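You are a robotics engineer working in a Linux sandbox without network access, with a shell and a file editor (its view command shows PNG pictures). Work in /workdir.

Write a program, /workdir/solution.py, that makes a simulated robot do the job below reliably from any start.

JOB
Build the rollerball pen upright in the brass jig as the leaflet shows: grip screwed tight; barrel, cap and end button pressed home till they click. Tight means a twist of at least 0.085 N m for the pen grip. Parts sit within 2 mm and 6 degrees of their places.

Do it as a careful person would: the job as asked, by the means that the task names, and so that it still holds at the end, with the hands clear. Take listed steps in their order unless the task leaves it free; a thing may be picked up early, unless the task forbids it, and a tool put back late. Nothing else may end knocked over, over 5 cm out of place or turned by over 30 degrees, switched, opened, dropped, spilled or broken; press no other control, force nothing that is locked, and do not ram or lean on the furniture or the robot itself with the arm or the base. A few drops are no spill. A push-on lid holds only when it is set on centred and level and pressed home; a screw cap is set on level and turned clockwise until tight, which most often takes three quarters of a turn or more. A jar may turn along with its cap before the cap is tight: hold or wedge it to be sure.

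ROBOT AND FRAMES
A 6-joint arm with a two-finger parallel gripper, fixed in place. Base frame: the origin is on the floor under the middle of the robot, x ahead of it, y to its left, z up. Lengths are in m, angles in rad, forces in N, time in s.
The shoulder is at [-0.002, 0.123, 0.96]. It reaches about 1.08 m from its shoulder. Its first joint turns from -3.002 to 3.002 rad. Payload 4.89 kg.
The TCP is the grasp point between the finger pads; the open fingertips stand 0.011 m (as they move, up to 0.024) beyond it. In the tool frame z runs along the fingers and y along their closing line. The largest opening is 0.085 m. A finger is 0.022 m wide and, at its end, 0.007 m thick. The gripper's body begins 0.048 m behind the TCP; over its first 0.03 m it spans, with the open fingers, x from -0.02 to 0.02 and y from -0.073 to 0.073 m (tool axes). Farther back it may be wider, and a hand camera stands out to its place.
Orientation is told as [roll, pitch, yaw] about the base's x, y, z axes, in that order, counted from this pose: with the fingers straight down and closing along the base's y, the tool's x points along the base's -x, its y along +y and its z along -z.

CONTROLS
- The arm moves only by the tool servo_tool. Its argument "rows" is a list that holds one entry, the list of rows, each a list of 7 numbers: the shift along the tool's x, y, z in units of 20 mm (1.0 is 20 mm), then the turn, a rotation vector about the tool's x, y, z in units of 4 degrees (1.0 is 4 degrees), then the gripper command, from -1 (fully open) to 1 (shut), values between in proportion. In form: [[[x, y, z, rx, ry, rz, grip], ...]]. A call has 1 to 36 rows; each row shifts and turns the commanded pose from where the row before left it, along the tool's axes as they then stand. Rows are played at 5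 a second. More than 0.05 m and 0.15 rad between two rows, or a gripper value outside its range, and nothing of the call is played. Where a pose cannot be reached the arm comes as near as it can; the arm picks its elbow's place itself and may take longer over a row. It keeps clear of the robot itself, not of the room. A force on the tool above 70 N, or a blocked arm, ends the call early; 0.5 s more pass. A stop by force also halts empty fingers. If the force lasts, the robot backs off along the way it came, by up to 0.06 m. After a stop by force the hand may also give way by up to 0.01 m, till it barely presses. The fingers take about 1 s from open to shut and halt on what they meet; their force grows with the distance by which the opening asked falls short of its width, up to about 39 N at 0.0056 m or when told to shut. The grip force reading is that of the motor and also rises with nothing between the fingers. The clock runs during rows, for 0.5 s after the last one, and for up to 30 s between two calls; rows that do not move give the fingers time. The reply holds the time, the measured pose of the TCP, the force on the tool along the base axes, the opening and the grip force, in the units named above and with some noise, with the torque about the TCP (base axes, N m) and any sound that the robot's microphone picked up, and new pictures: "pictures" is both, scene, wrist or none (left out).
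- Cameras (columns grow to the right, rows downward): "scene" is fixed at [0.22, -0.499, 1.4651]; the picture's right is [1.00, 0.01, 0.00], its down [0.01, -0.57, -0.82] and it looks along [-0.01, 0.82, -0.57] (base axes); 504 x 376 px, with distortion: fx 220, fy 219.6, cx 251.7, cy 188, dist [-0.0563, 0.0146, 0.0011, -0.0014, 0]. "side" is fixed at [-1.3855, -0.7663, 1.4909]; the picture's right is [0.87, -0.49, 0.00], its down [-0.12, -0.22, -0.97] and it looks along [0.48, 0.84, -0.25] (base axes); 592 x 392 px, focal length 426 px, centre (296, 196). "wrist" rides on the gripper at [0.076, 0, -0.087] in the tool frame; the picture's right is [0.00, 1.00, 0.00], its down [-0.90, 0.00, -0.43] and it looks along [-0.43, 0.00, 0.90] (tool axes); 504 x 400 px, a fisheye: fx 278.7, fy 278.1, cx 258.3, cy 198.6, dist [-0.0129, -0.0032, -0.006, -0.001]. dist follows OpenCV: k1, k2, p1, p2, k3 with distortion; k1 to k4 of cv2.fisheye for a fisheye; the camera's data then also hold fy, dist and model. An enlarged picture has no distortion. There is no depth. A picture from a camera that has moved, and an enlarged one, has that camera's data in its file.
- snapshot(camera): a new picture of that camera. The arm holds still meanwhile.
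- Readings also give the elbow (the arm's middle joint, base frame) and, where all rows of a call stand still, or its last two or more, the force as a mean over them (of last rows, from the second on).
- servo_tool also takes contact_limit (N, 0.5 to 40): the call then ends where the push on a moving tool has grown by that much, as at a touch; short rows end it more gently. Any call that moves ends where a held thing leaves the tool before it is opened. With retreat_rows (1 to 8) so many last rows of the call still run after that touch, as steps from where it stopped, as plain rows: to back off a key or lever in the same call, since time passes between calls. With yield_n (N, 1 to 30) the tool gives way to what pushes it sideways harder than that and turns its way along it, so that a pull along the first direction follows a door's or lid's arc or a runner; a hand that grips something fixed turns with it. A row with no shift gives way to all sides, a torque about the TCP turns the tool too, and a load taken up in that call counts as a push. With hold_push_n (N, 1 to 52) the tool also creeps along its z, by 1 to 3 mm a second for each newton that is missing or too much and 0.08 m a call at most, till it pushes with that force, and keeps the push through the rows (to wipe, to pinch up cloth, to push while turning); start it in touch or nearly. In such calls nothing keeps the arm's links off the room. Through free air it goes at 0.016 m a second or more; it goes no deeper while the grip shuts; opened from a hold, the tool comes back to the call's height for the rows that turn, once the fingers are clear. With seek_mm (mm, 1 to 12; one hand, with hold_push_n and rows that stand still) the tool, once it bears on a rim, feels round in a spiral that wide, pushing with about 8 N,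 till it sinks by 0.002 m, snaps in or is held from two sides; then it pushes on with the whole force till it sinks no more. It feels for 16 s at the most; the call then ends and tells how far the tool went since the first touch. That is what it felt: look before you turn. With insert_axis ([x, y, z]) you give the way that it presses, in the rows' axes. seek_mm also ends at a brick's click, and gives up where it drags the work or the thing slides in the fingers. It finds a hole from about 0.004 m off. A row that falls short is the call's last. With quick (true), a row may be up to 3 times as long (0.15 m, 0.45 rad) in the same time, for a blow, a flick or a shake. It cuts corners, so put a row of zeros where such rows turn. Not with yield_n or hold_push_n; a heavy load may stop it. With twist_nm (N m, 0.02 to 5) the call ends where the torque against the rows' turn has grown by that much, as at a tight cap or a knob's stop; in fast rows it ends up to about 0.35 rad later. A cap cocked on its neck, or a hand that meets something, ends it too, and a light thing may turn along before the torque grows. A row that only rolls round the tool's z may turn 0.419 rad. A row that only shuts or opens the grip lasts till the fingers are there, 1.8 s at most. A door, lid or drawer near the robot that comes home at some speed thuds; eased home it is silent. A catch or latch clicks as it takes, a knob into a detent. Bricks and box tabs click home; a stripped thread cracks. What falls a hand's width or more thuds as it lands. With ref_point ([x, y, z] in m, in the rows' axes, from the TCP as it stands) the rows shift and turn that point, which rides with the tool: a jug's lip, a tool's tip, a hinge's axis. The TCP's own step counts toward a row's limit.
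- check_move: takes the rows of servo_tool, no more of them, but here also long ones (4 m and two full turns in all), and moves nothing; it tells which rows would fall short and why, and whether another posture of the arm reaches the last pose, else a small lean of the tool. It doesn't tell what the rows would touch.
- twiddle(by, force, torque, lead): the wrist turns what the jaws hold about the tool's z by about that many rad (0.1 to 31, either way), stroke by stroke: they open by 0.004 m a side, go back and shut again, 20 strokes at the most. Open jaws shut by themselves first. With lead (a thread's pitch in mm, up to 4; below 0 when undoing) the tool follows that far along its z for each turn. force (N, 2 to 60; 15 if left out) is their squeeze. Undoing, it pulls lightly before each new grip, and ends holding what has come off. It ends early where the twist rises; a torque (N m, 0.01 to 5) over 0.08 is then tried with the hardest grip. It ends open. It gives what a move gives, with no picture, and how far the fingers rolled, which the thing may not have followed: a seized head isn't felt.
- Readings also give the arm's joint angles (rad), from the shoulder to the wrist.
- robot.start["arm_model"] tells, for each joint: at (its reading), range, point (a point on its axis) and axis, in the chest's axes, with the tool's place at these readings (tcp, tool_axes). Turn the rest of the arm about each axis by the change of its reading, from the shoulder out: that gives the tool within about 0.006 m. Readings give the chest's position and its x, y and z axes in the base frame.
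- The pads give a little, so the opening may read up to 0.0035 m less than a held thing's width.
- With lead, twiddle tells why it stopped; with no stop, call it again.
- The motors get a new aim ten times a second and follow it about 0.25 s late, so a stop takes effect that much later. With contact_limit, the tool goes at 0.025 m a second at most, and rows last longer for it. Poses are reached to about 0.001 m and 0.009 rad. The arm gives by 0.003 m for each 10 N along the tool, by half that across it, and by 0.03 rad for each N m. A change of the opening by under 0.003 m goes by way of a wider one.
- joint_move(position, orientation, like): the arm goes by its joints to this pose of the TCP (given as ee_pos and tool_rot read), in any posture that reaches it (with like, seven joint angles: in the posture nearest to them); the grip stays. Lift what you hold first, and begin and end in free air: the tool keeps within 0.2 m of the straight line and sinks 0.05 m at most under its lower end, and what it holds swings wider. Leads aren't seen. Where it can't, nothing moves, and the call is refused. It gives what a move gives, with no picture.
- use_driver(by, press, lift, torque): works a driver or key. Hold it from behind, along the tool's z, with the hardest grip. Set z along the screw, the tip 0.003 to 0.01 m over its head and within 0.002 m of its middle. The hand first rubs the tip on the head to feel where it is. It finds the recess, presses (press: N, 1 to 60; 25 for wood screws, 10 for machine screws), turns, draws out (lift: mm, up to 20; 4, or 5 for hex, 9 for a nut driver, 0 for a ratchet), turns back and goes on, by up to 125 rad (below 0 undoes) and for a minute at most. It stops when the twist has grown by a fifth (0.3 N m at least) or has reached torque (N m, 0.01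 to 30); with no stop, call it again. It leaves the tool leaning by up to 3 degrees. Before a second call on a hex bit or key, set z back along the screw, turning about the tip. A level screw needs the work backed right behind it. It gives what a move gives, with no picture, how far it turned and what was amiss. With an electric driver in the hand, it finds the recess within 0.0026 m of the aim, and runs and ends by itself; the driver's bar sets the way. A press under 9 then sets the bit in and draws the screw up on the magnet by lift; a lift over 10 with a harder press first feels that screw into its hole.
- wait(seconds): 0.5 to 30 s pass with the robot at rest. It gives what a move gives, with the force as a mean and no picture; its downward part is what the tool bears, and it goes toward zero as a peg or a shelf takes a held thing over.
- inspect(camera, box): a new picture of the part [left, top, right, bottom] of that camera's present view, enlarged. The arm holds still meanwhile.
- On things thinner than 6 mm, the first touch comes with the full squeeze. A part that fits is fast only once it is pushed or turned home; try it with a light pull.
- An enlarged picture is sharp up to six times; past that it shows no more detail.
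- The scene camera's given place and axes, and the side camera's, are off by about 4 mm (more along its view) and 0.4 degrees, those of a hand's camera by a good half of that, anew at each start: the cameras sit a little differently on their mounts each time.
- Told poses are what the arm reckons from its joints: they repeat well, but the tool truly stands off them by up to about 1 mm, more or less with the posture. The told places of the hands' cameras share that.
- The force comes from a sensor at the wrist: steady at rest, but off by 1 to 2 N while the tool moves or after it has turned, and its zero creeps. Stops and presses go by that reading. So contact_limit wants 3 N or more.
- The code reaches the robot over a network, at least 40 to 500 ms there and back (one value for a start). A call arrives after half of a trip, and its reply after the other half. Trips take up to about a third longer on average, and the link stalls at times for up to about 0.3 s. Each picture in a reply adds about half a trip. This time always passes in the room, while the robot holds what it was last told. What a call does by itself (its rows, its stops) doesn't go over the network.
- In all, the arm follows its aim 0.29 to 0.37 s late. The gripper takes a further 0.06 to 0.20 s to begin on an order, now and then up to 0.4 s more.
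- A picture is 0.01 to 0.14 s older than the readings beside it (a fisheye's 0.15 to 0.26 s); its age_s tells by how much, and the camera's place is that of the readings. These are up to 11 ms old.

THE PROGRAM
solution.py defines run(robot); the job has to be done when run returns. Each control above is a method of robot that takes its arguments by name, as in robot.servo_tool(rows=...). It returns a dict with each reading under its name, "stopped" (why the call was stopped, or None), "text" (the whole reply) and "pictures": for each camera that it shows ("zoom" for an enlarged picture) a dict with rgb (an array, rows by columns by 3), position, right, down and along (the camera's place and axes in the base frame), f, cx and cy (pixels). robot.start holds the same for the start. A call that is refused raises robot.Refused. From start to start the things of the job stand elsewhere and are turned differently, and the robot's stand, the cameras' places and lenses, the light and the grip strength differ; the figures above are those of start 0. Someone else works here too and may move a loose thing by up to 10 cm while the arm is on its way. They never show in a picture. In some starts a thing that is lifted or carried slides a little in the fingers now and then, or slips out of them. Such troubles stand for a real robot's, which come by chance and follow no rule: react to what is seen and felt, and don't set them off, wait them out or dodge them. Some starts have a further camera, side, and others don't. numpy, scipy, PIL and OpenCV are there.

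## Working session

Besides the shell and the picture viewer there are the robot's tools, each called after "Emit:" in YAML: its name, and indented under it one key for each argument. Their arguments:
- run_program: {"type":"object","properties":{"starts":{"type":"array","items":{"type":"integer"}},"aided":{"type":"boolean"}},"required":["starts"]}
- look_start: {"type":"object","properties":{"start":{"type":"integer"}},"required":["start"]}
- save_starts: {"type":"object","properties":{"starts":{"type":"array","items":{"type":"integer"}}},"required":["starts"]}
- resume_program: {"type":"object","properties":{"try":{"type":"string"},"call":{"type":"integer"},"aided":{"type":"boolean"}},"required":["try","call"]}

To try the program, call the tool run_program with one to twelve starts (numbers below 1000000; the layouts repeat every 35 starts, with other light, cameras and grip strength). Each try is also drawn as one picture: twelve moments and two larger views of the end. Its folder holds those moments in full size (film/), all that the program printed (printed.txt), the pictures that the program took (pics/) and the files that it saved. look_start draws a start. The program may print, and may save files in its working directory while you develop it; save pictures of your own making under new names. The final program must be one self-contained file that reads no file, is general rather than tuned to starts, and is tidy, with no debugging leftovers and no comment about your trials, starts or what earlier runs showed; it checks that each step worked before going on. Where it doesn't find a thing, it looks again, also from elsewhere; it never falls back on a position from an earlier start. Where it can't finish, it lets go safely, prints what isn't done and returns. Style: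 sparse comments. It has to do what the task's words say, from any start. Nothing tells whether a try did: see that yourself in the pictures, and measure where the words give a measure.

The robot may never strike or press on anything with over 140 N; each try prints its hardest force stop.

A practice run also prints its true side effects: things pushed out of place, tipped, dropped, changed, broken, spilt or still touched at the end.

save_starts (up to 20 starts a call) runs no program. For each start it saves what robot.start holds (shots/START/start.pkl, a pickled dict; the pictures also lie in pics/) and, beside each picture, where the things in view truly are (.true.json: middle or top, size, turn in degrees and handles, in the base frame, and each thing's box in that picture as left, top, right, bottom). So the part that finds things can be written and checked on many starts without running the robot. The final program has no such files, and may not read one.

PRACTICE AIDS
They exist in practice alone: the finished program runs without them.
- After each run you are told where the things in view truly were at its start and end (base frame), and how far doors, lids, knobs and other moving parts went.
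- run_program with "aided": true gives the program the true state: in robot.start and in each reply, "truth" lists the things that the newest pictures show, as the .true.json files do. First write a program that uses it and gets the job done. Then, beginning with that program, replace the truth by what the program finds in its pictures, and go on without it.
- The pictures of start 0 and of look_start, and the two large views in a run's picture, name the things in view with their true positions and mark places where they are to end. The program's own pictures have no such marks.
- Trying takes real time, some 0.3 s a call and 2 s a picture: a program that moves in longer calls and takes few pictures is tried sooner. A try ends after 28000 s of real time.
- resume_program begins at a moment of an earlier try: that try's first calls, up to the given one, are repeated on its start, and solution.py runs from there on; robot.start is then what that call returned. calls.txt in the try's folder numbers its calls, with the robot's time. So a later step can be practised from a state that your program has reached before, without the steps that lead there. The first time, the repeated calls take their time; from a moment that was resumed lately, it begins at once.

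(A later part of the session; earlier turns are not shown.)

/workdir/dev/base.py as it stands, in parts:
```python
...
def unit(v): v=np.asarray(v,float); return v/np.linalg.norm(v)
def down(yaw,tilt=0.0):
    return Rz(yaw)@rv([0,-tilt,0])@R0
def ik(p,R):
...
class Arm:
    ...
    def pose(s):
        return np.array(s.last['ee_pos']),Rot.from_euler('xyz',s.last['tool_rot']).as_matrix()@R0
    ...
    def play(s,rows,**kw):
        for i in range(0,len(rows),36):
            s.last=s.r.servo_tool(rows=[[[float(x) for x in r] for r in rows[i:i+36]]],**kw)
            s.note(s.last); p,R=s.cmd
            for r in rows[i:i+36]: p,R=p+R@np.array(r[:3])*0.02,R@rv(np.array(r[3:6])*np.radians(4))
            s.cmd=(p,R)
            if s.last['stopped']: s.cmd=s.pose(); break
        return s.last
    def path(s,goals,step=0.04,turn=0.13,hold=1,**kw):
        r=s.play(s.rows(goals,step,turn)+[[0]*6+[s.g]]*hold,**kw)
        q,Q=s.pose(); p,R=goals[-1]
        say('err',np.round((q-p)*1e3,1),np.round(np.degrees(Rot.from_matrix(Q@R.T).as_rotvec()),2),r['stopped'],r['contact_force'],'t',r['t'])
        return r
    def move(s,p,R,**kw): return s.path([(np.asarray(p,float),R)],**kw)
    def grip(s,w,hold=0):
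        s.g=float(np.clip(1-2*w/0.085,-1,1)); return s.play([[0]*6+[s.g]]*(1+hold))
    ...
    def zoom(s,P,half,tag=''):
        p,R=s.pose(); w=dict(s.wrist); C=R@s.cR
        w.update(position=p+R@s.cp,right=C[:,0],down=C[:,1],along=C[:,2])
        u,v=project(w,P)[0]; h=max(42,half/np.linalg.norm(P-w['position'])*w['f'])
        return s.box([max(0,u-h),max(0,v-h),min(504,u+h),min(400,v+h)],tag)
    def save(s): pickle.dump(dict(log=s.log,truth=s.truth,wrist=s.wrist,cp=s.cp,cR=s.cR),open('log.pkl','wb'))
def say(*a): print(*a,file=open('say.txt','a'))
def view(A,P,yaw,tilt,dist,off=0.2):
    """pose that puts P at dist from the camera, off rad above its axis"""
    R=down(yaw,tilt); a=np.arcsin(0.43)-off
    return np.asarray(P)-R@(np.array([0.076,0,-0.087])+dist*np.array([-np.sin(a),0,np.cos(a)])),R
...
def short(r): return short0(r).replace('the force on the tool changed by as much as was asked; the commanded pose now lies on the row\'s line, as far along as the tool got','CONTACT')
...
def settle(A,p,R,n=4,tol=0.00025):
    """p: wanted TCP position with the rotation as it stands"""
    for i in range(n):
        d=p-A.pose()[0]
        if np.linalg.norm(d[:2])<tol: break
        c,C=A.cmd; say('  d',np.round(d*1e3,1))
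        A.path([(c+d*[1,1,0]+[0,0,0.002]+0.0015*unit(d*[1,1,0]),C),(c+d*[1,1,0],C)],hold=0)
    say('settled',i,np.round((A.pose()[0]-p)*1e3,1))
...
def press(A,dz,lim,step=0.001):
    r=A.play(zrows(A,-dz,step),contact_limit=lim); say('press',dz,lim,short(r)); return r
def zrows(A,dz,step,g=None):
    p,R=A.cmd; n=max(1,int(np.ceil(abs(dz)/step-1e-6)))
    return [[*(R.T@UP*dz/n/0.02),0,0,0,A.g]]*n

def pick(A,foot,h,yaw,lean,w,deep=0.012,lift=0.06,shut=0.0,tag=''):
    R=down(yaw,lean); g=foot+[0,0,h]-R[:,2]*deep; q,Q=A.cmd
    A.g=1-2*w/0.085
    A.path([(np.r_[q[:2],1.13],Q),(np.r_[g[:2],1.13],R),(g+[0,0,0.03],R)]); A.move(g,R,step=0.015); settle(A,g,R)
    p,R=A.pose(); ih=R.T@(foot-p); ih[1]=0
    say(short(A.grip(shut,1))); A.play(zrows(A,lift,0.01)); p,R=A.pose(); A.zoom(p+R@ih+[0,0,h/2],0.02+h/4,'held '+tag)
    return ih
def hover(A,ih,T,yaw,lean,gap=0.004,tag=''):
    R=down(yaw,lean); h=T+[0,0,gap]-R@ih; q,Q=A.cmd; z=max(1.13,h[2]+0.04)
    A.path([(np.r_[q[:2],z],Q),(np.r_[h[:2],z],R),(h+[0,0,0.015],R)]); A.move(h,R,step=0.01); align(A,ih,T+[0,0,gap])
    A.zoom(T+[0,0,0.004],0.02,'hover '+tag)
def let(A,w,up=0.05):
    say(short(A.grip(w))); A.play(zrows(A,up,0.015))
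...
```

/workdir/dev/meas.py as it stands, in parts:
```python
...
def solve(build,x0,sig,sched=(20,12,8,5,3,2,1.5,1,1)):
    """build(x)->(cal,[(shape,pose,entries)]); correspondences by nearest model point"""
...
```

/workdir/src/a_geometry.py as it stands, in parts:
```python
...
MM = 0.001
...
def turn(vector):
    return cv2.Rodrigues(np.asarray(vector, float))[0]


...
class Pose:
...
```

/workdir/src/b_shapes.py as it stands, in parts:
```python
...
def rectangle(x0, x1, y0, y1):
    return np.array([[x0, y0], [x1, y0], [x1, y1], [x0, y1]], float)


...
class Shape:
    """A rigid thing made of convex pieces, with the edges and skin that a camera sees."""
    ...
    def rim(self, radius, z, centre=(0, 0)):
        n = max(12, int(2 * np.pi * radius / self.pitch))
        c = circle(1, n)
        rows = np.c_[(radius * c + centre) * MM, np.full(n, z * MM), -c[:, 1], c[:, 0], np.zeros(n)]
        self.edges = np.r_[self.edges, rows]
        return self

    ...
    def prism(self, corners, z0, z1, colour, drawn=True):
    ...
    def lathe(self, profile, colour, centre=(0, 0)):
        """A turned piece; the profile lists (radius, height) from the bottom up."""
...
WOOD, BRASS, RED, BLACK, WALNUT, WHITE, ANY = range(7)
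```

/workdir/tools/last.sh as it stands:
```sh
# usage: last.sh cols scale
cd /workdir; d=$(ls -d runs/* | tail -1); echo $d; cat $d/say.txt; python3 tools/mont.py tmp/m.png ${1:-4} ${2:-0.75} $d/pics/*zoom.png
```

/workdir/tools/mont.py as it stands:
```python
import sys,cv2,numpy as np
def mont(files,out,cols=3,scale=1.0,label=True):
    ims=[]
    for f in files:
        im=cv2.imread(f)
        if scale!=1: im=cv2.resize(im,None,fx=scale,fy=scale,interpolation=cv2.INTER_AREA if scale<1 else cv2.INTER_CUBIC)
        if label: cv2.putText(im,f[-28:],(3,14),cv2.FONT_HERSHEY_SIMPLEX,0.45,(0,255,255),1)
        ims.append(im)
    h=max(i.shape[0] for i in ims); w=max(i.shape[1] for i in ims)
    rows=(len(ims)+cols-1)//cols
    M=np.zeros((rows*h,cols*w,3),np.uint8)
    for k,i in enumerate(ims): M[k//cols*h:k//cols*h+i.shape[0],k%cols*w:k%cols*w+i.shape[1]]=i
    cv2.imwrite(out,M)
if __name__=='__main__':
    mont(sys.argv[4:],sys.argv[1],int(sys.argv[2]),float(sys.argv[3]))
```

View /workdir/tmp/m.png

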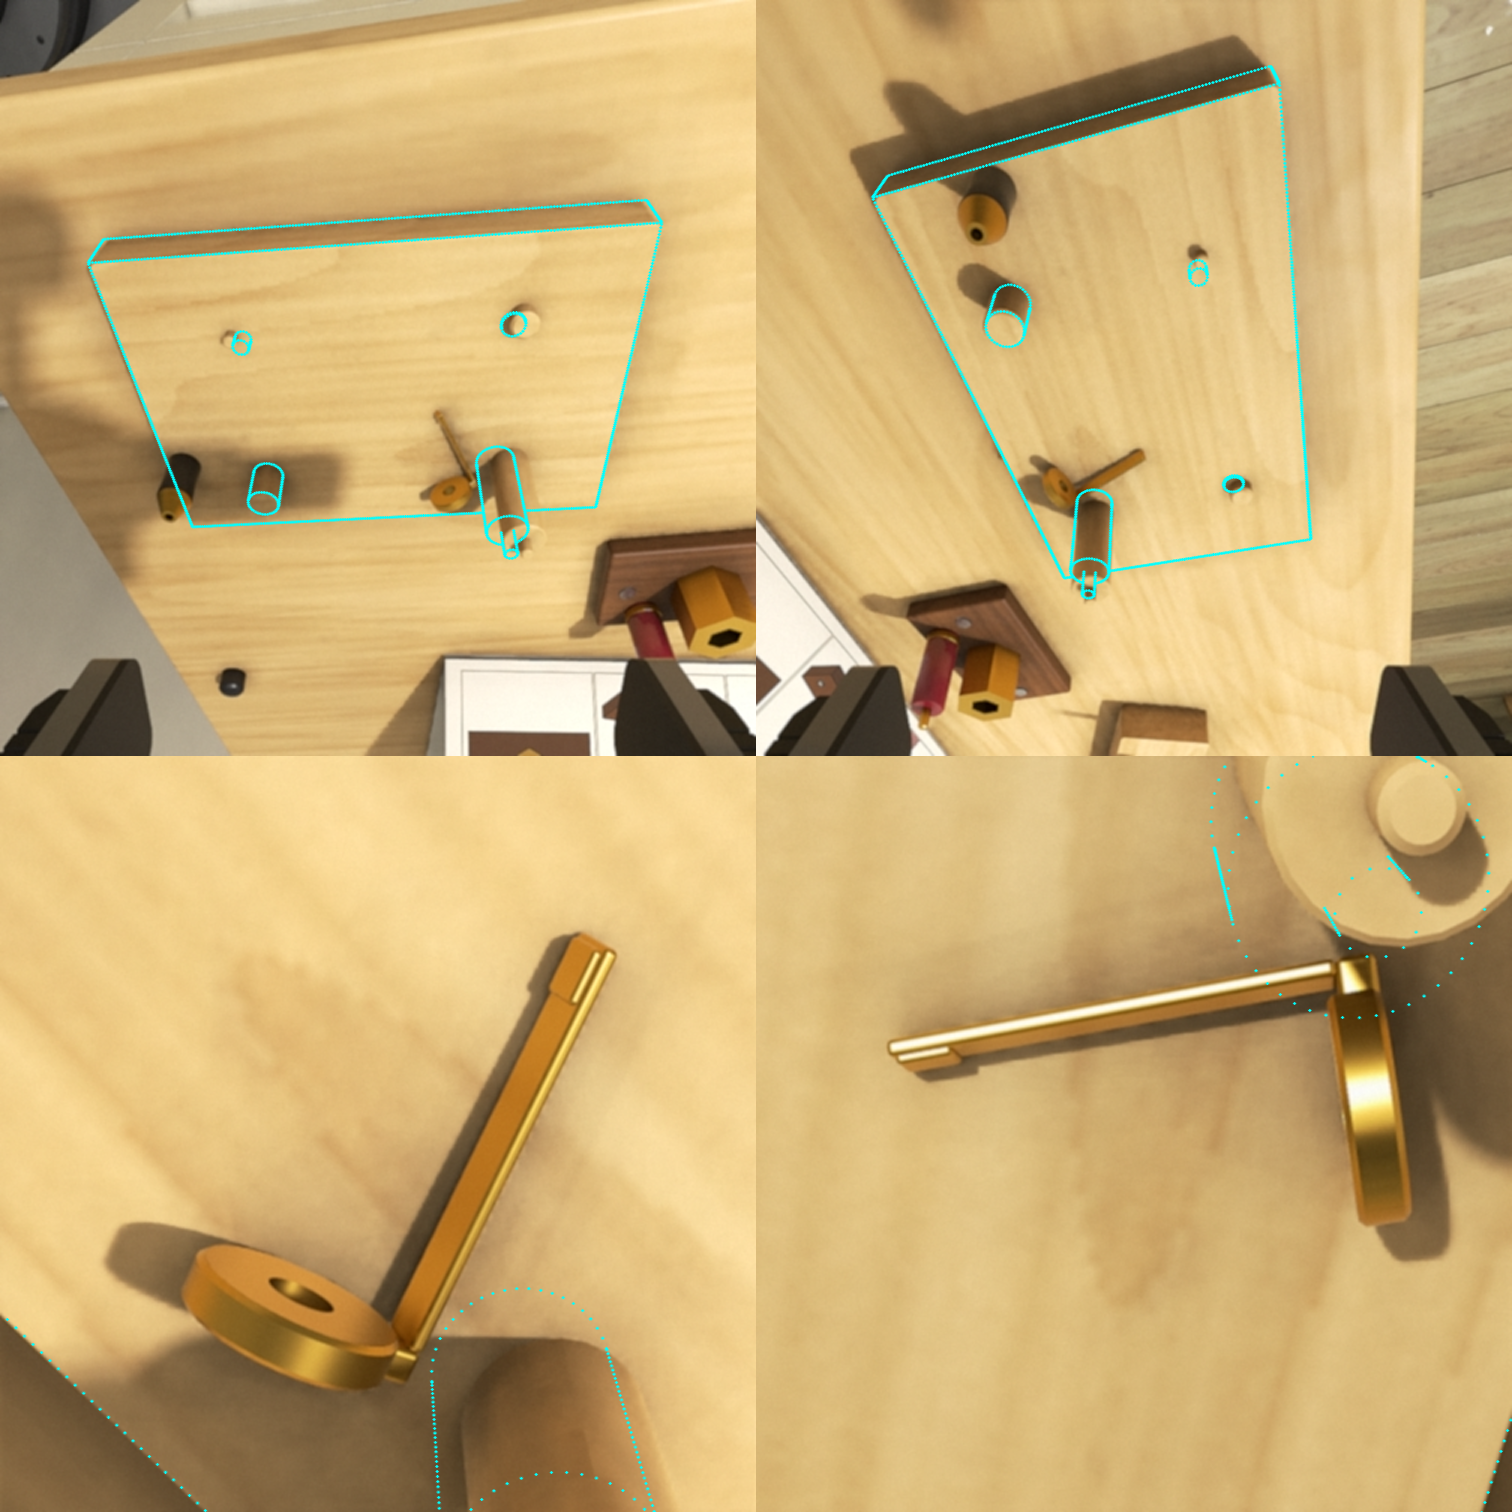

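```bash
cd /workdir; cat > dev/e11.py <<'EOF'
def run(robot):
    A=Arm(robot); A.g=1-2*0.03/0.085; A.play(zrows(A,0.06,0.015))
    p=np.array([468.42,264.39,926.3])*mm; zc=unit([.9,-.42,0]); lat=np.cross(UP,zc)
    yaw=np.arctan2(lat[1],lat[0]); R=down(yaw)
    g=p+zc*0.002-lat*0.004; g[2]=0.9184+0.002+0.0245
    A.g=1-2*0.016/0.085; q,Q=A.cmd
    A.path([(np.r_[q[:2],1.13],Q),(np.r_[g[:2],1.13],R),(g+[0,0,0.03],R)]); A.move(g,R,step=0.01); settle(A,g,R)
    A.zoom(p,0.03,'pre'); say(short(A.grip(0.0,1))); A.zoom(p,0.03,'pinched'); say(A.truth['pocket clip'])
    A.play(zrows(A,0.02,0.01)); g2=np.array([0.425,0.28,g[2]]); A.move(g2+[0,0,0.02],R,step=0.01)
    press(A,0.021,4,0.002); say(short(A.grip(0.016,1))); A.play(zrows(A,0.04,0.01))
    p2=p+g2-g; A.zoom(p2,0.03,'put'); say(A.truth['pocket clip'],p2); A.grip(0.085)
    for y,t in ((0,0),(1.6,0),(-1.2,0.3)):
        P,R=view(A,p2-zc*0.01,y,t,0.16); q,Q=A.cmd
        A.path([(np.r_[q[:2],1.1],Q),(np.r_[P[:2],1.1],R),(P,R)],hold=2); A.zoom(p2-zc*0.01,0.028,'clip')
    A.save()
EOF
cat dev/base.py dev/e11.py > solution.py
```

```text
(no output)
```

Emit:
resume_program:
  try: "017_start3"
  call: 121
  aided: true

```text
start 3: the program ran to its end; ended at 378 s after 24 calls; force stops 0; side effects: none; picture: runs/018_start3/film.png
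truly, at the start (base frame, m): ink refill middle [0.671, 0.425, 0.967], turned -160.0 degrees; trim ring middle [0.728, 0.445, 0.94], turned -160.0 degrees; pocket clip middle [0.456, 0.271, 0.925], turned 64.0 degrees; pen barrel middle [0.784, 0.466, 0.955], turned -160.0 degrees; pen grip middle [0.38, 0.201, 0.933], turned 109.0 degrees; pen cap middle [0.618, 0.255, 0.94], turned -39.0 degrees; end button middle [0.486, 0.046, 0.907], turned 137.0 degrees; leaflet middle [0.8, 0.196, 1.033], turned -143.0 degrees
truly, at the end (base frame, m): trim ring middle [0.625, 0.287, 1.002], turned 168.0 degrees; pocket clip middle [0.412, 0.292, 0.925], turned 64.0 degrees; pen barrel middle [0.625, 0.287, 0.961], turned 162.0 degrees; pen cap middle [0.625, 0.287, 1.033], turned -135.0 degrees; end button middle [0.486, 0.046, 0.907], turned 137.0 degrees; peg board middle [0.425, 0.275, 0.934], turned -138.0 degrees; top drawer middle [0.619, 0.301, 0.779], slid to 0.0 (shut 0.0, open 0.475); pen parts block middle [0.728, 0.445, 0.922], turned -160.0 degrees; leaflet middle [0.8, 0.196, 1.033], turned -143.0 degrees; second drawer middle [0.619, 0.301, 0.635], slid to 0.0 (shut 0.0, open 0.475)
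truly, parts that move: top drawer slides from 0 (shut) to 475 (open) mm: 0 at the start, 0 to 0 on the way, 0 at the end; second drawer slides from 0 (shut) to 475 (open) mm: 0 at the start, 0 to 0 on the way, 0 at the end
```

```bash
cd /workdir; sh tools/last.sh 4 0.75
```

```text
runs/018_start3
err [-0.1 -0.  -0.2] [-0.01  0.26 -0.18] None [1.4, 1.8, -2.5] t 336.3
err [-0.4  0.1 -0.6] [-0.01  0.26 -0.18] None [1.7, 2.2, -2.6] t 338.5
  d [ 0.4 -0.1  0.6]
err [ 0.1  0.1 -0.4] [ 0.1   0.21 -0.18] None [1.6, 1.8, -2.4] t 339.9
  d [-0.6  0.   0.4]
err [-0.3 -0.3  0. ] [ 0.1   0.21 -0.18] None [1.2, 2.2, -2.0] t 341.3
  d [0.4 0.3 0. ]
err [-0.3  0.1 -0.2] [ 0.1   0.21 -0.18] None [1.0, 2.0, -2.8] t 342.7
  d [-0.1 -0.4  0.2]
err [-0.3 -0.4 -0.4] [ 0.1   0.21 -0.18] None [1.0, 2.4, -3.1] t 344.1
settled 3 [-0.  -0.5 -0.4]
ee_pos: [0.4684, 0.2594, 0.9444] | contact_force: [0.9, 2.3, -3.1] | mean force: [1.01, 2.28, -2.96] | grip_width: 0.004
{'name': 'pocket clip', 'centre': [0.455, 0.271, 0.926], 'size': [0.02, 0.018, 0.038], 'yaw': 65.0, 'tilt': 90, 'foot_top_z': [0.914, 0.938]}
err [ 0.   0.2 -0.3] [ 0.15  0.06 -0.18] None [1.1, 2.1, -2.8] t 350.4
press 0.021 4 ee_pos: [0.425, 0.28, 0.9442] | contact_force: [0.5, 0.6, 0.9] | grip_width: 0.004 | stopped in row 11: CONTACT
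ee_pos: [0.425, 0.28, 0.9442] | contact_force: [0.0, 0.1, 0.8] | mean force: [0.13, 0.36, 0.82] | grip_width: 0.016
{'name': 'pocket clip', 'centre': [0.412, 0.292, 0.925], 'size': [0.02, 0.018, 0.038], 'yaw': 64.0, 'tilt': 87, 'foot_top_z': [0.912, 0.938]} [0.42487918 0.2844705  0.9263    ]
err [0.2 0.2 0.2] [ 0.   -0.11  0.17] None [-0.9, 0.1, 1.8] t 364.5
err [ 0.2 -0.4 -0.5] [-0.11 -0.23 -0.11] None [0.8, 0.4, -0.8] t 370.1
err [-0.3 -0.4  0.2] [-0.04  0.1   0.14] None [-0.2, -1.4, 4.0] t 377.6
```

View /workdir/tmp/m.png

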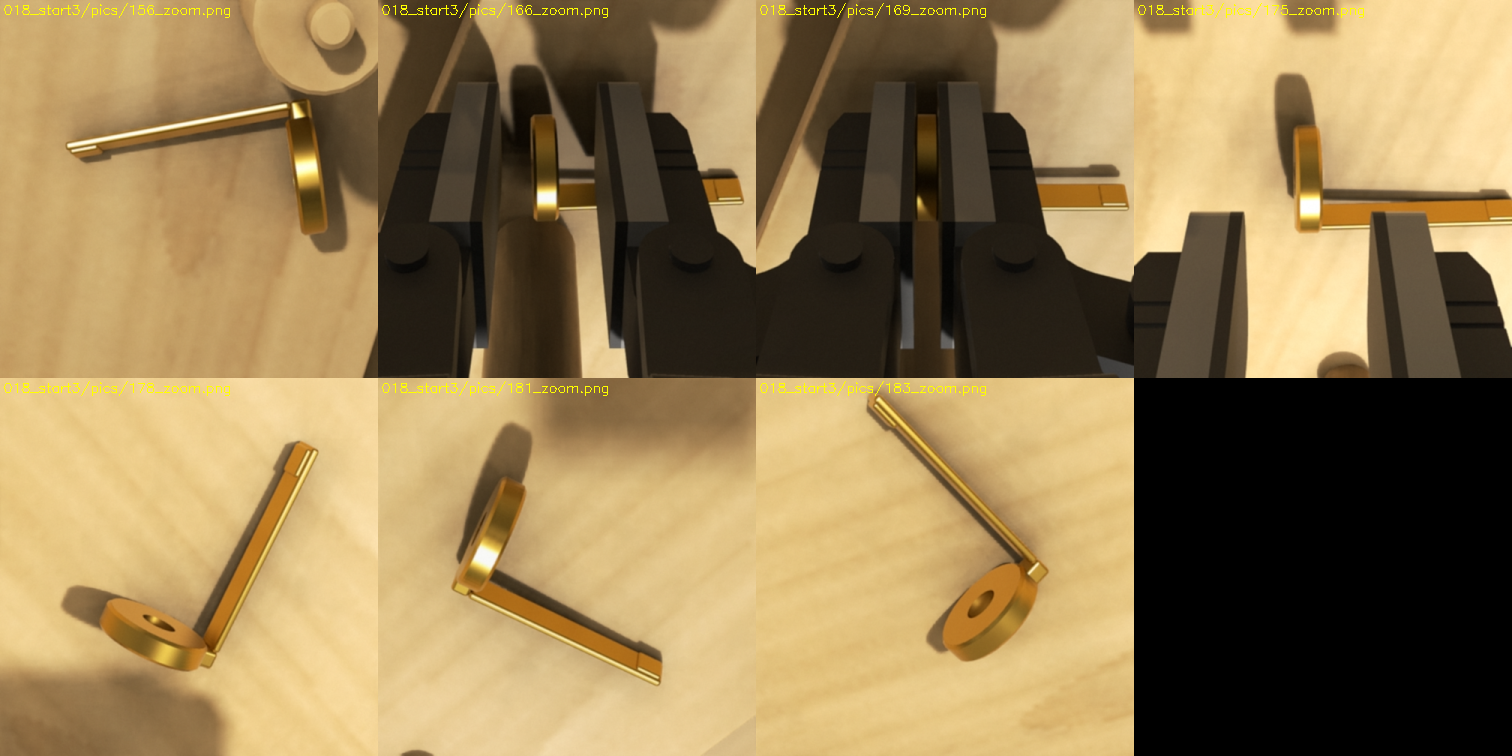

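```bash
cd /workdir; cat > tmp/m5.py <<'EOF'
exec(open('dev/meas.py').read())
es=[e for e in pickle.load(open('runs/018_start3/log.pkl','rb'))['log'] if e['tag'] in('clip','put')]
cal=np.array([-1.07,-0.1,-0.76,1.75,0.45,1.64])
R0=np.array([[.41,.12,.9],[.83,.36,-.42],[-.37,.93,.04]]); u,_,v=np.linalg.svd(R0); R0=u@v
def clip(r,h,rh,c,a0,a1,aw,al,b0,bl,bz0,bz1,bx):
    s=Shape(.6).lathe([(r-c,0),(r,c),(r,h-c),(r-c,h)],BRASS).rim(r,c).rim(r,h-c).rim(rh,0).rim(rh,h)
    s.prism(rectangle(a0,a1,-aw,aw),-al+bl,bz0,BRASS).prism(rectangle(b0,a1,-aw,aw),-al,-al+bl,BRASS).prism(rectangle(r-.5,bx,-aw,aw),bz0,bz1,BRASS)
    return s
def build(x): return cal,[(clip(*x[6:]),Pose(x[:3]*MM,R0@turn(np.radians(x[3:6]))),es)]
x=solve(build,[424.9,284.5,926.3,0,0,0,8.8,4,2.8,.5,9.8,10.9,2.45,34,9.4,4.6,1.3,3.5,10.9],[1,1,1,3,3,3]+[0]*13,(8,6,5,4,3,2,2,1.5,1,1))
P=build(x)[1][0][1]; print(list((P.p*1e3).round(2)),P.R.round(4).tolist())
EOF
python3 tmp/m5.py; cat runs/018_start3/calls.txt | tail -3
```

```text
support 0.48 rms 0.82
[np.float64(424.25), np.float64(285.62), np.float64(926.2)] [[0.405, 0.0924, 0.9096], [0.8501, 0.3281, -0.4118], [-0.3365, 0.9401, 0.0543]]
143 370.5 s inspect
144 377.6 s servo_tool
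145 377.9 s inspect
```

```bash
cd /workdir; cat > dev/e12.py <<'EOF'
def run(robot):
    A=Arm(robot); A.g=1-2*0.032/0.085
    C=np.array([[0.405, 0.0924, 0.9096], [0.8501, 0.3281, -0.4118], [-0.3365, 0.9401, 0.0543]]); u,_,v=np.linalg.svd(C); C=u@v
    p=np.array([424.25,285.62,926.2])*mm; zc=C[:,2]; lat=unit(np.cross(UP,zc)); D=p+0.002*zc+0.0014*lat
    R=down(np.arctan2(zc[1],zc[0]),-rad(45)); g=D-R@np.array([-0.006,0,0.019]); q,Q=A.cmd
    say(ik(g,R),R.round(2))
    A.path([(np.r_[q[:2],1.1],Q),(np.r_[g[:2],1.1],R),(g+[0,0,0.03],R)]); A.zoom(p,0.03,'pre'); A.move(g+[0,0,0.004],R,step=0.01); press(A,0.004,4)
    A.zoom(p,0.03,'pre'); P,R=A.pose(); say((P-g)*1e3); ih=R.T@(p-P); iR=R.T@C
    say(short(A.grip(0.0,1))); A.zoom(p,0.03,'held'); say(A.truth['pocket clip'])
    A.play(zrows(A,0.05,0.01)); P,R=A.pose(); A.zoom(P+R@ih,0.03,'held'); say(ih*1e3,iR.round(3))
    ih[1]=-0.0014*np.sign(lat@R[:,1])
    lean=np.arctan2(-iR[0,2],-iR[2,2]); say('lean',np.degrees(lean))
    hover(A,ih,J+[0,0,0.161],rad(-30),lean,gap=0.04,tag='clip'); say(A.truth['pocket clip'])
    press(A,0.037,4,0.002); A.zoom(J+[0,0,0.16],0.02,'in'); say(A.truth['pocket clip'])
    press(A,0.016,4,0.001); A.zoom(J+[0,0,0.155],0.02,'in'); say(A.truth['pocket clip'])
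    let(A,0.032,0.03); A.zoom(J+[0,0,0.15],0.035,'done'); say(A.truth['pocket clip'])
    A.save()
EOF
cat dev/base.py dev/e12.py > solution.py
```

```text
(no output)
```

Emit:
resume_program:
  try: "018_start3"
  call: 145
  aided: true

```text
start 3: the program ran to its end; ended at 412 s after 21 calls; force stops 0; side effects: none; picture: runs/019_start3/film.png
truly, at the start (base frame, m): ink refill middle [0.671, 0.425, 0.967], turned -160.0 degrees; trim ring middle [0.728, 0.445, 0.94], turned -160.0 degrees; pocket clip middle [0.456, 0.271, 0.925], turned 64.0 degrees; pen barrel middle [0.784, 0.466, 0.955], turned -160.0 degrees; pen grip middle [0.38, 0.201, 0.933], turned 109.0 degrees; pen cap middle [0.618, 0.255, 0.94], turned -39.0 degrees; end button middle [0.486, 0.046, 0.907], turned 137.0 degrees; leaflet middle [0.8, 0.196, 1.033], turned -143.0 degrees
truly, at the end (base frame, m): trim ring middle [0.625, 0.287, 1.002], turned 168.0 degrees; pocket clip middle [0.627, 0.281, 1.047], turned 23.0 degrees; pen barrel middle [0.625, 0.287, 0.961], turned 162.0 degrees; pen cap middle [0.625, 0.287, 1.033], turned -135.0 degrees; end button middle [0.486, 0.046, 0.907], turned 137.0 degrees; leaflet middle [0.8, 0.196, 1.033], turned -143.0 degrees; peg board middle [0.425, 0.275, 0.934], turned -138.0 degrees; pen parts block middle [0.728, 0.445, 0.922], turned -160.0 degrees; top drawer middle [0.619, 0.301, 0.779], slid to 0.0 (shut 0.0, open 0.475)
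truly, parts that move: top drawer slides from 0 (shut) to 475 (open) mm: 0 at the start, 0 to 0 on the way, 0 at the end; second drawer slides from 0 (shut) to 475 (open) mm: 0 at the start, 0 to 0 on the way, 0 at the end
```

```bash
cd /workdir; sh tools/last.sh 4 0.75
```

```text
runs/019_start3
[0.14278487 0.31847834 1.74110989 1.35916013 1.18063281 0.42382066] [[-0.64  0.41 -0.64]
 [ 0.29  0.91  0.29]
 [ 0.71  0.   -0.71]]
err [ 0.3  0.3 -0.1] [-0.34 -0.06  0.  ] None [-2.4, 4.0, 2.6] t 383.1
err [0.6 0.6 2.7] [-0.26 -0.79  0.1 ] None [-3.6, 4.1, 10.7] t 385.4
press 0.004 4 ee_pos: [0.4356, 0.283, 0.9507] | contact_force: [-2.0, 0.0, 2.6] | grip_width: 0.0319 | stopped in row 3: CONTACT
[0.57919992 0.71966053 6.71369385]
ee_pos: [0.4356, 0.2829, 0.9509] | contact_force: [0.0, 0.1, 0.3] | mean force: [0.06, 0.33, 0.79] | grip_width: 0.0163
{'name': 'pocket clip', 'centre': [0.412, 0.294, 0.925], 'size': [0.02, 0.018, 0.038], 'yaw': 66.0, 'tilt': 89, 'foot_top_z': [0.913, 0.938]}
[-8.97907076 -2.30964136 25.49468072] [[-0.251  0.694 -0.675]
 [ 0.941  0.338 -0.002]
 [ 0.227 -0.636 -0.737]]
lean 42.48182775487243
err [ 1.1 -1.2 -1.5] [ 0.11  0.36 -0.33] None [1.9, -6.5, 0.4] t 396.8
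err [ 1.1 -1.2 -1.7] [ 0.11  0.36 -0.33] None [2.3, -6.2, -0.1] t 398.4
  d [-1.   1.3  1.9]
err [ 1.2 -1.3 -1.8] [ 0.11  0.36 -0.33] None [2.4, -6.3, -0.1] t 399.8
settled 1 [ 0.1 -0.1 -2. ]
{'name': 'pocket clip', 'centre': [0.626, 0.289, 1.085], 'size': [0.02, 0.018, 0.038], 'yaw': 32.0, 'tilt': 2, 'foot_top_z': [1.066, 1.105]}
press 0.037 4 ee_pos: [0.6046, 0.3009, 1.076] | contact_force: [-0.3, -0.1, -0.1] | grip_width: 0.0163
{'name': 'pocket clip', 'centre': [0.626, 0.289, 1.049], 'size': [0.02, 0.018, 0.038], 'yaw': 32.0, 'tilt': 2, 'foot_top_z': [1.029, 1.068]}
press 0.016 4 ee_pos: [0.6046, 0.3009, 1.0733] | contact_force: [0.2, 0.4, 0.8] | grip_width: 0.0163 | stopped in row 7: CONTACT
{'name': 'pocket clip', 'centre': [0.626, 0.289, 1.046], 'size': [0.02, 0.018, 0.038], 'yaw': 32.0, 'tilt': 2, 'foot_top_z': [1.027, 1.066]}
ee_pos: [0.6047, 0.3008, 1.0734] | contact_force: [0.0, 0.2, 0.2] | mean force: [0.19, 0.2, -0.11] | grip_width: 0.0325
{'name': 'pocket clip', 'centre': [0.627, 0.281, 1.047], 'size': [0.02, 0.018, 0.038], 'yaw': 23.0, 'tilt': 31, 'foot_top_z': [1.025, 1.069]}
```

View /workdir/tmp/m.png

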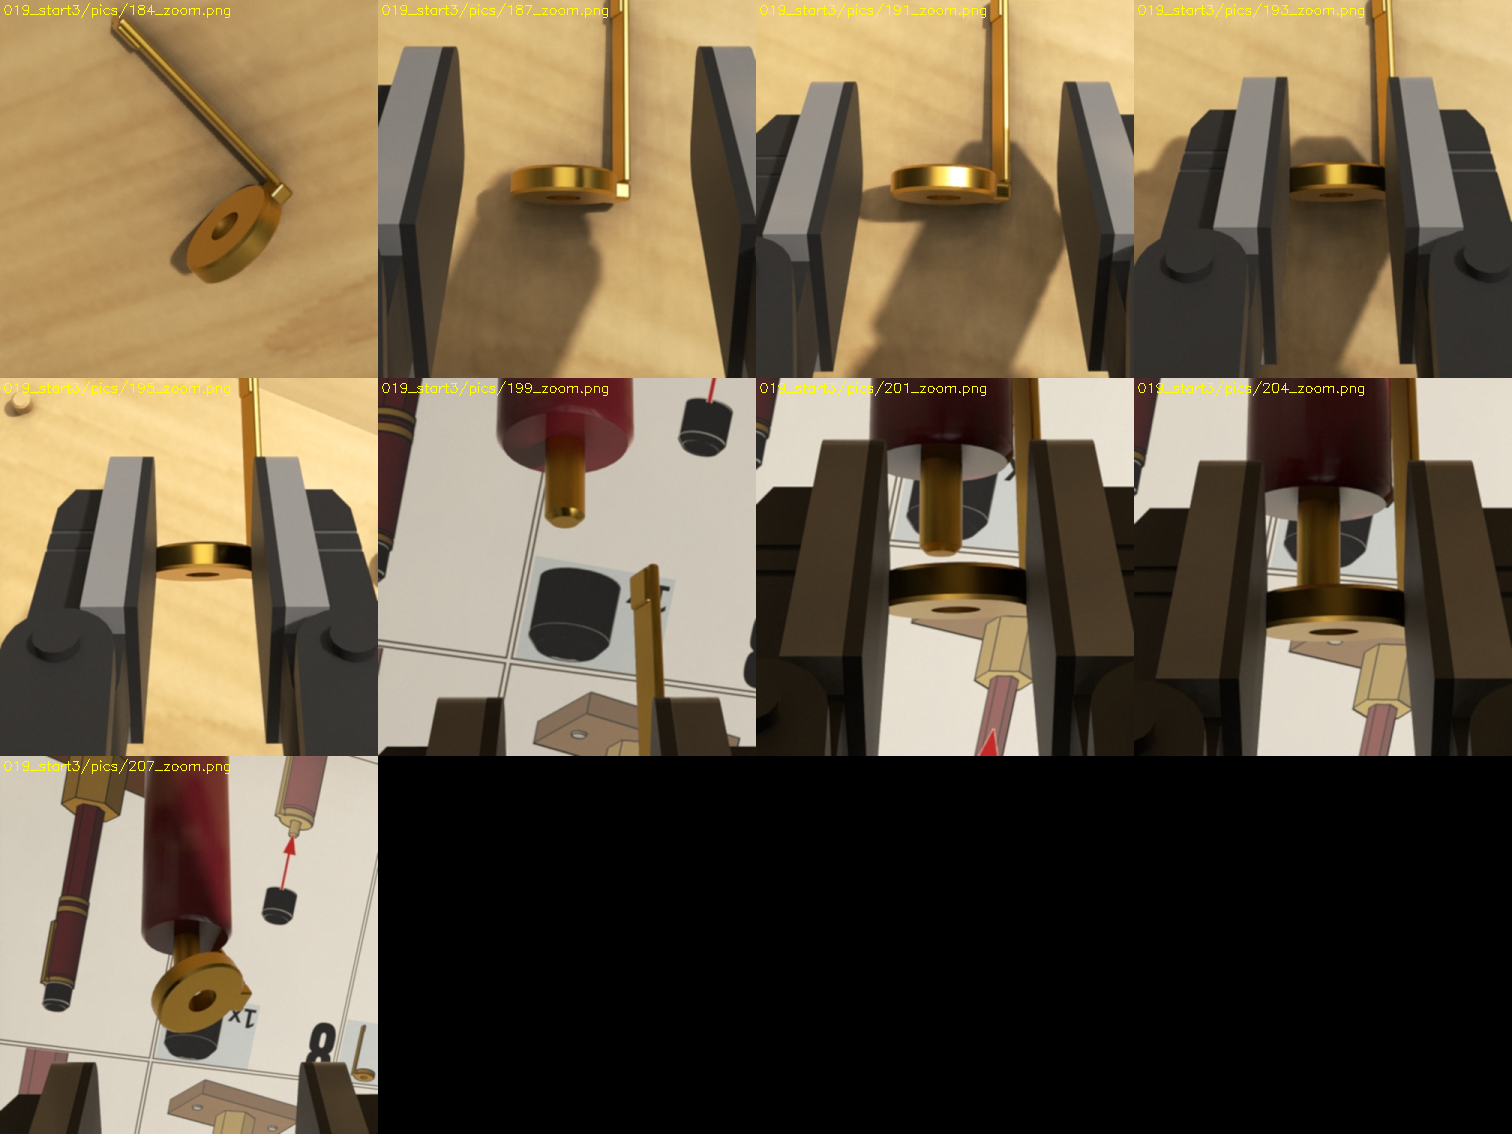

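```bash
cd /workdir; tail -14 runs/019_start3/calls.txt
cat > dev/e13.py <<'EOF'
def run(robot):
    A=Arm(robot); A.g=1.0
    p,R=A.pose(); ax=R.T@(-UP)
    r=A.play([[0]*6+[1.0]]*3,hold_push_n=6,seek_mm=3,insert_axis=[float(x) for x in ax]); say(short(r)); say(r.keys())
    A.cmd=A.pose(); A.zoom(J+[0,0,0.155],0.02,'in'); say(A.truth['pocket clip'])
    let(A,0.032,0.03); A.zoom(J+[0,0,0.15],0.035,'done'); say(A.truth['pocket clip'])
    A.play(zrows(A,0.04,0.01))
    ih=pick(A,np.array([484.68,46.97,900.3])*mm,0.007,rad(10),0.0,0.034,deep=0.019,lift=0.05,tag='button')
    hover(A,ih,J+[0,0,0.161],rad(-20),0.0,gap=0.004,tag='button')
    for k in range(5):
        r=press(A,0.005,8); say(A.truth['end button'])
        if 'heard' in r['text']: break
    let(A,0.034,0.05); A.zoom(J+[0,0,0.155],0.035,'done'); say(A.truth['end button'],A.truth['pocket clip'])
    A.save()
EOF
cat dev/base.py dev/e13.py > solution.py
```

```text
153 389.5 s inspect
154 391.7 s servo_tool
155 392.0 s inspect
156 396.8 s servo_tool
157 398.4 s servo_tool
158 399.8 s servo_tool
159 400.1 s inspect
160 405.0 s servo_tool
161 405.3 s inspect
162 407.8 s servo_tool
163 408.1 s inspect
164 409.8 s servo_tool
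165 411.2 s servo_tool
166 411.6 s inspect
```

Emit:
resume_program:
  try: "019_start3"
  call: 163
  aided: true

```text
start 3: the program ran to its end; ended at 461 s after 23 calls; force stops 0; side effects: none; picture: runs/020_start3/film.png
truly, at the start (base frame, m): ink refill middle [0.671, 0.425, 0.967], turned -160.0 degrees; trim ring middle [0.728, 0.445, 0.94], turned -160.0 degrees; pocket clip middle [0.456, 0.271, 0.925], turned 64.0 degrees; pen barrel middle [0.784, 0.466, 0.955], turned -160.0 degrees; pen grip middle [0.38, 0.201, 0.933], turned 109.0 degrees; pen cap middle [0.618, 0.255, 0.94], turned -39.0 degrees; end button middle [0.486, 0.046, 0.907], turned 137.0 degrees; leaflet middle [0.8, 0.196, 1.033], turned -143.0 degrees
truly, at the end (base frame, m): trim ring middle [0.625, 0.287, 1.002], turned 172.0 degrees; pocket clip middle [0.627, 0.287, 1.035], turned 13.0 degrees; pen barrel middle [0.626, 0.287, 0.961], turned 166.0 degrees; pen cap middle [0.626, 0.287, 1.033], turned -130.0 degrees; end button middle [0.626, 0.287, 1.061], turned 107.0 degrees; leaflet middle [0.8, 0.196, 1.033], turned -143.0 degrees; pen parts block middle [0.728, 0.445, 0.922], turned -160.0 degrees; peg board middle [0.425, 0.275, 0.934], turned -138.0 degrees; top drawer middle [0.619, 0.301, 0.779], slid to 0.0 (shut 0.0, open 0.475)
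truly, parts that move: top drawer slides from 0 (shut) to 475 (open) mm: 0 at the start, 0 to 0 on the way, 0 at the end; second drawer slides from 0 (shut) to 475 (open) mm: 0 at the start, 0 to 0 on the way, 0 at the end
```

```bash
cd /workdir; sh tools/last.sh 4 0.75
```

```text
runs/020_start3
ee_pos: [0.6032, 0.2988, 1.0732] | contact_force: [1.0, 0.4, 5.7] | mean force: [0.25, 0.03, 5.48] | grip_width: 0.0163 | the tool went since the first touch: [-0.0014, -0.0019, 0.0]
dict_keys(['stopped', 'text', 't', 'ee_pos', 'tool_rot', 'contact_force', 'mean force', 'torque', 'grip_width', 'grip_force', 'joint angles', 'elbow', "joints allow a turn about the tool's z of", 'the tool went since the first touch', 'chest position', 'chest axes', 'truth', 'pictures'])
{'name': 'pocket clip', 'centre': [0.624, 0.287, 1.046], 'size': [0.02, 0.018, 0.038], 'yaw': 32.0, 'tilt': 1, 'foot_top_z': [1.027, 1.065]}
ee_pos: [0.6031, 0.299, 1.0732] | contact_force: [-0.1, 0.3, -0.8] | mean force: [-0.04, 0.31, -0.56] | grip_width: 0.0325
{'name': 'pocket clip', 'centre': [0.625, 0.275, 1.048], 'size': [0.02, 0.018, 0.038], 'yaw': 12.0, 'tilt': 43, 'foot_top_z': [1.026, 1.069]}
err [ 0.2 -1.6 -1.2] [-0.28  0.24  0.49] None [-0.6, 3.6, -1.6] t 436.2
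err [ 0.4 -1.7 -1.4] [-0.28  0.24  0.49] None [-0.9, 3.5, -1.2] t 438.0
  d [-0.4  1.7  1.4]
err [ 0.3 -1.6 -1.4] [-0.28  0.24  0.49] None [-1.0, 3.5, -2.0] t 439.4
settled 1 [-0.1  0.  -1.4]
ee_pos: [0.4846, 0.047, 0.9249] | contact_force: [-1.1, 3.2, -2.1] | mean force: [-0.97, 3.4, -2.02] | grip_width: 0.0156
err [-0.3 -0.1 -3.5] [-0.32  0.3   0.41] None [-0.9, 3.2, -0.3] t 447.9
err [-0.1 -0.3 -2.8] [-0.32  0.3   0.41] None [-0.6, 2.9, -1.0] t 449.4
  d [0.3 0.5 2.8]
err [-0.4  0.2 -3.1] [-0.32  0.3   0.41] None [-0.6, 3.3, -0.9] t 450.8
  d [ 0.3 -0.5  3.1]
err [-0.3  0.3 -3.4] [-0.32  0.3   0.41] None [-0.7, 3.2, -0.8] t 452.2
settled 2 [ 0.1  0.1 -3.4]
press 0.005 8 ee_pos: [0.6248, 0.2876, 1.0817] | contact_force: [-0.5, 0.2, -0.1] | grip_width: 0.0156
{'name': 'end button', 'centre': [0.626, 0.287, 1.064], 'size': [0.016, 0.016, 0.014], 'yaw': 107.0, 'tilt': 0, 'foot_top_z': [1.057, 1.071]}
press 0.005 8 ee_pos: [0.6248, 0.2876, 1.0791] | contact_force: [-1.0, -0.4, 5.7] | grip_width: 0.0156 | heard: snap
{'name': 'end button', 'centre': [0.626, 0.287, 1.061], 'size': [0.016, 0.016, 0.014], 'yaw': 107.0, 'tilt': 0, 'foot_top_z': [1.054, 1.068]}
ee_pos: [0.6248, 0.2876, 1.0791] | contact_force: [-0.4, -0.3, -0.4] | mean force: [-0.26, -0.26, -0.14] | grip_width: 0.034
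{'name': 'end button', 'centre': [0.626, 0.287, 1.061], 'size': [0.016, 0.016, 0.014], 'yaw': 107.0, 'tilt': 0, 'foot_top_z': [1.054, 1.068]} {'name': 'pocket clip', 'centre': [0.627, 0.287, 1.035], 'size': [0.02, 0.018, 0.038], 'yaw': 13.0, 'tilt': 0, 'foot_top_z': [1.016, 1.054]}
```

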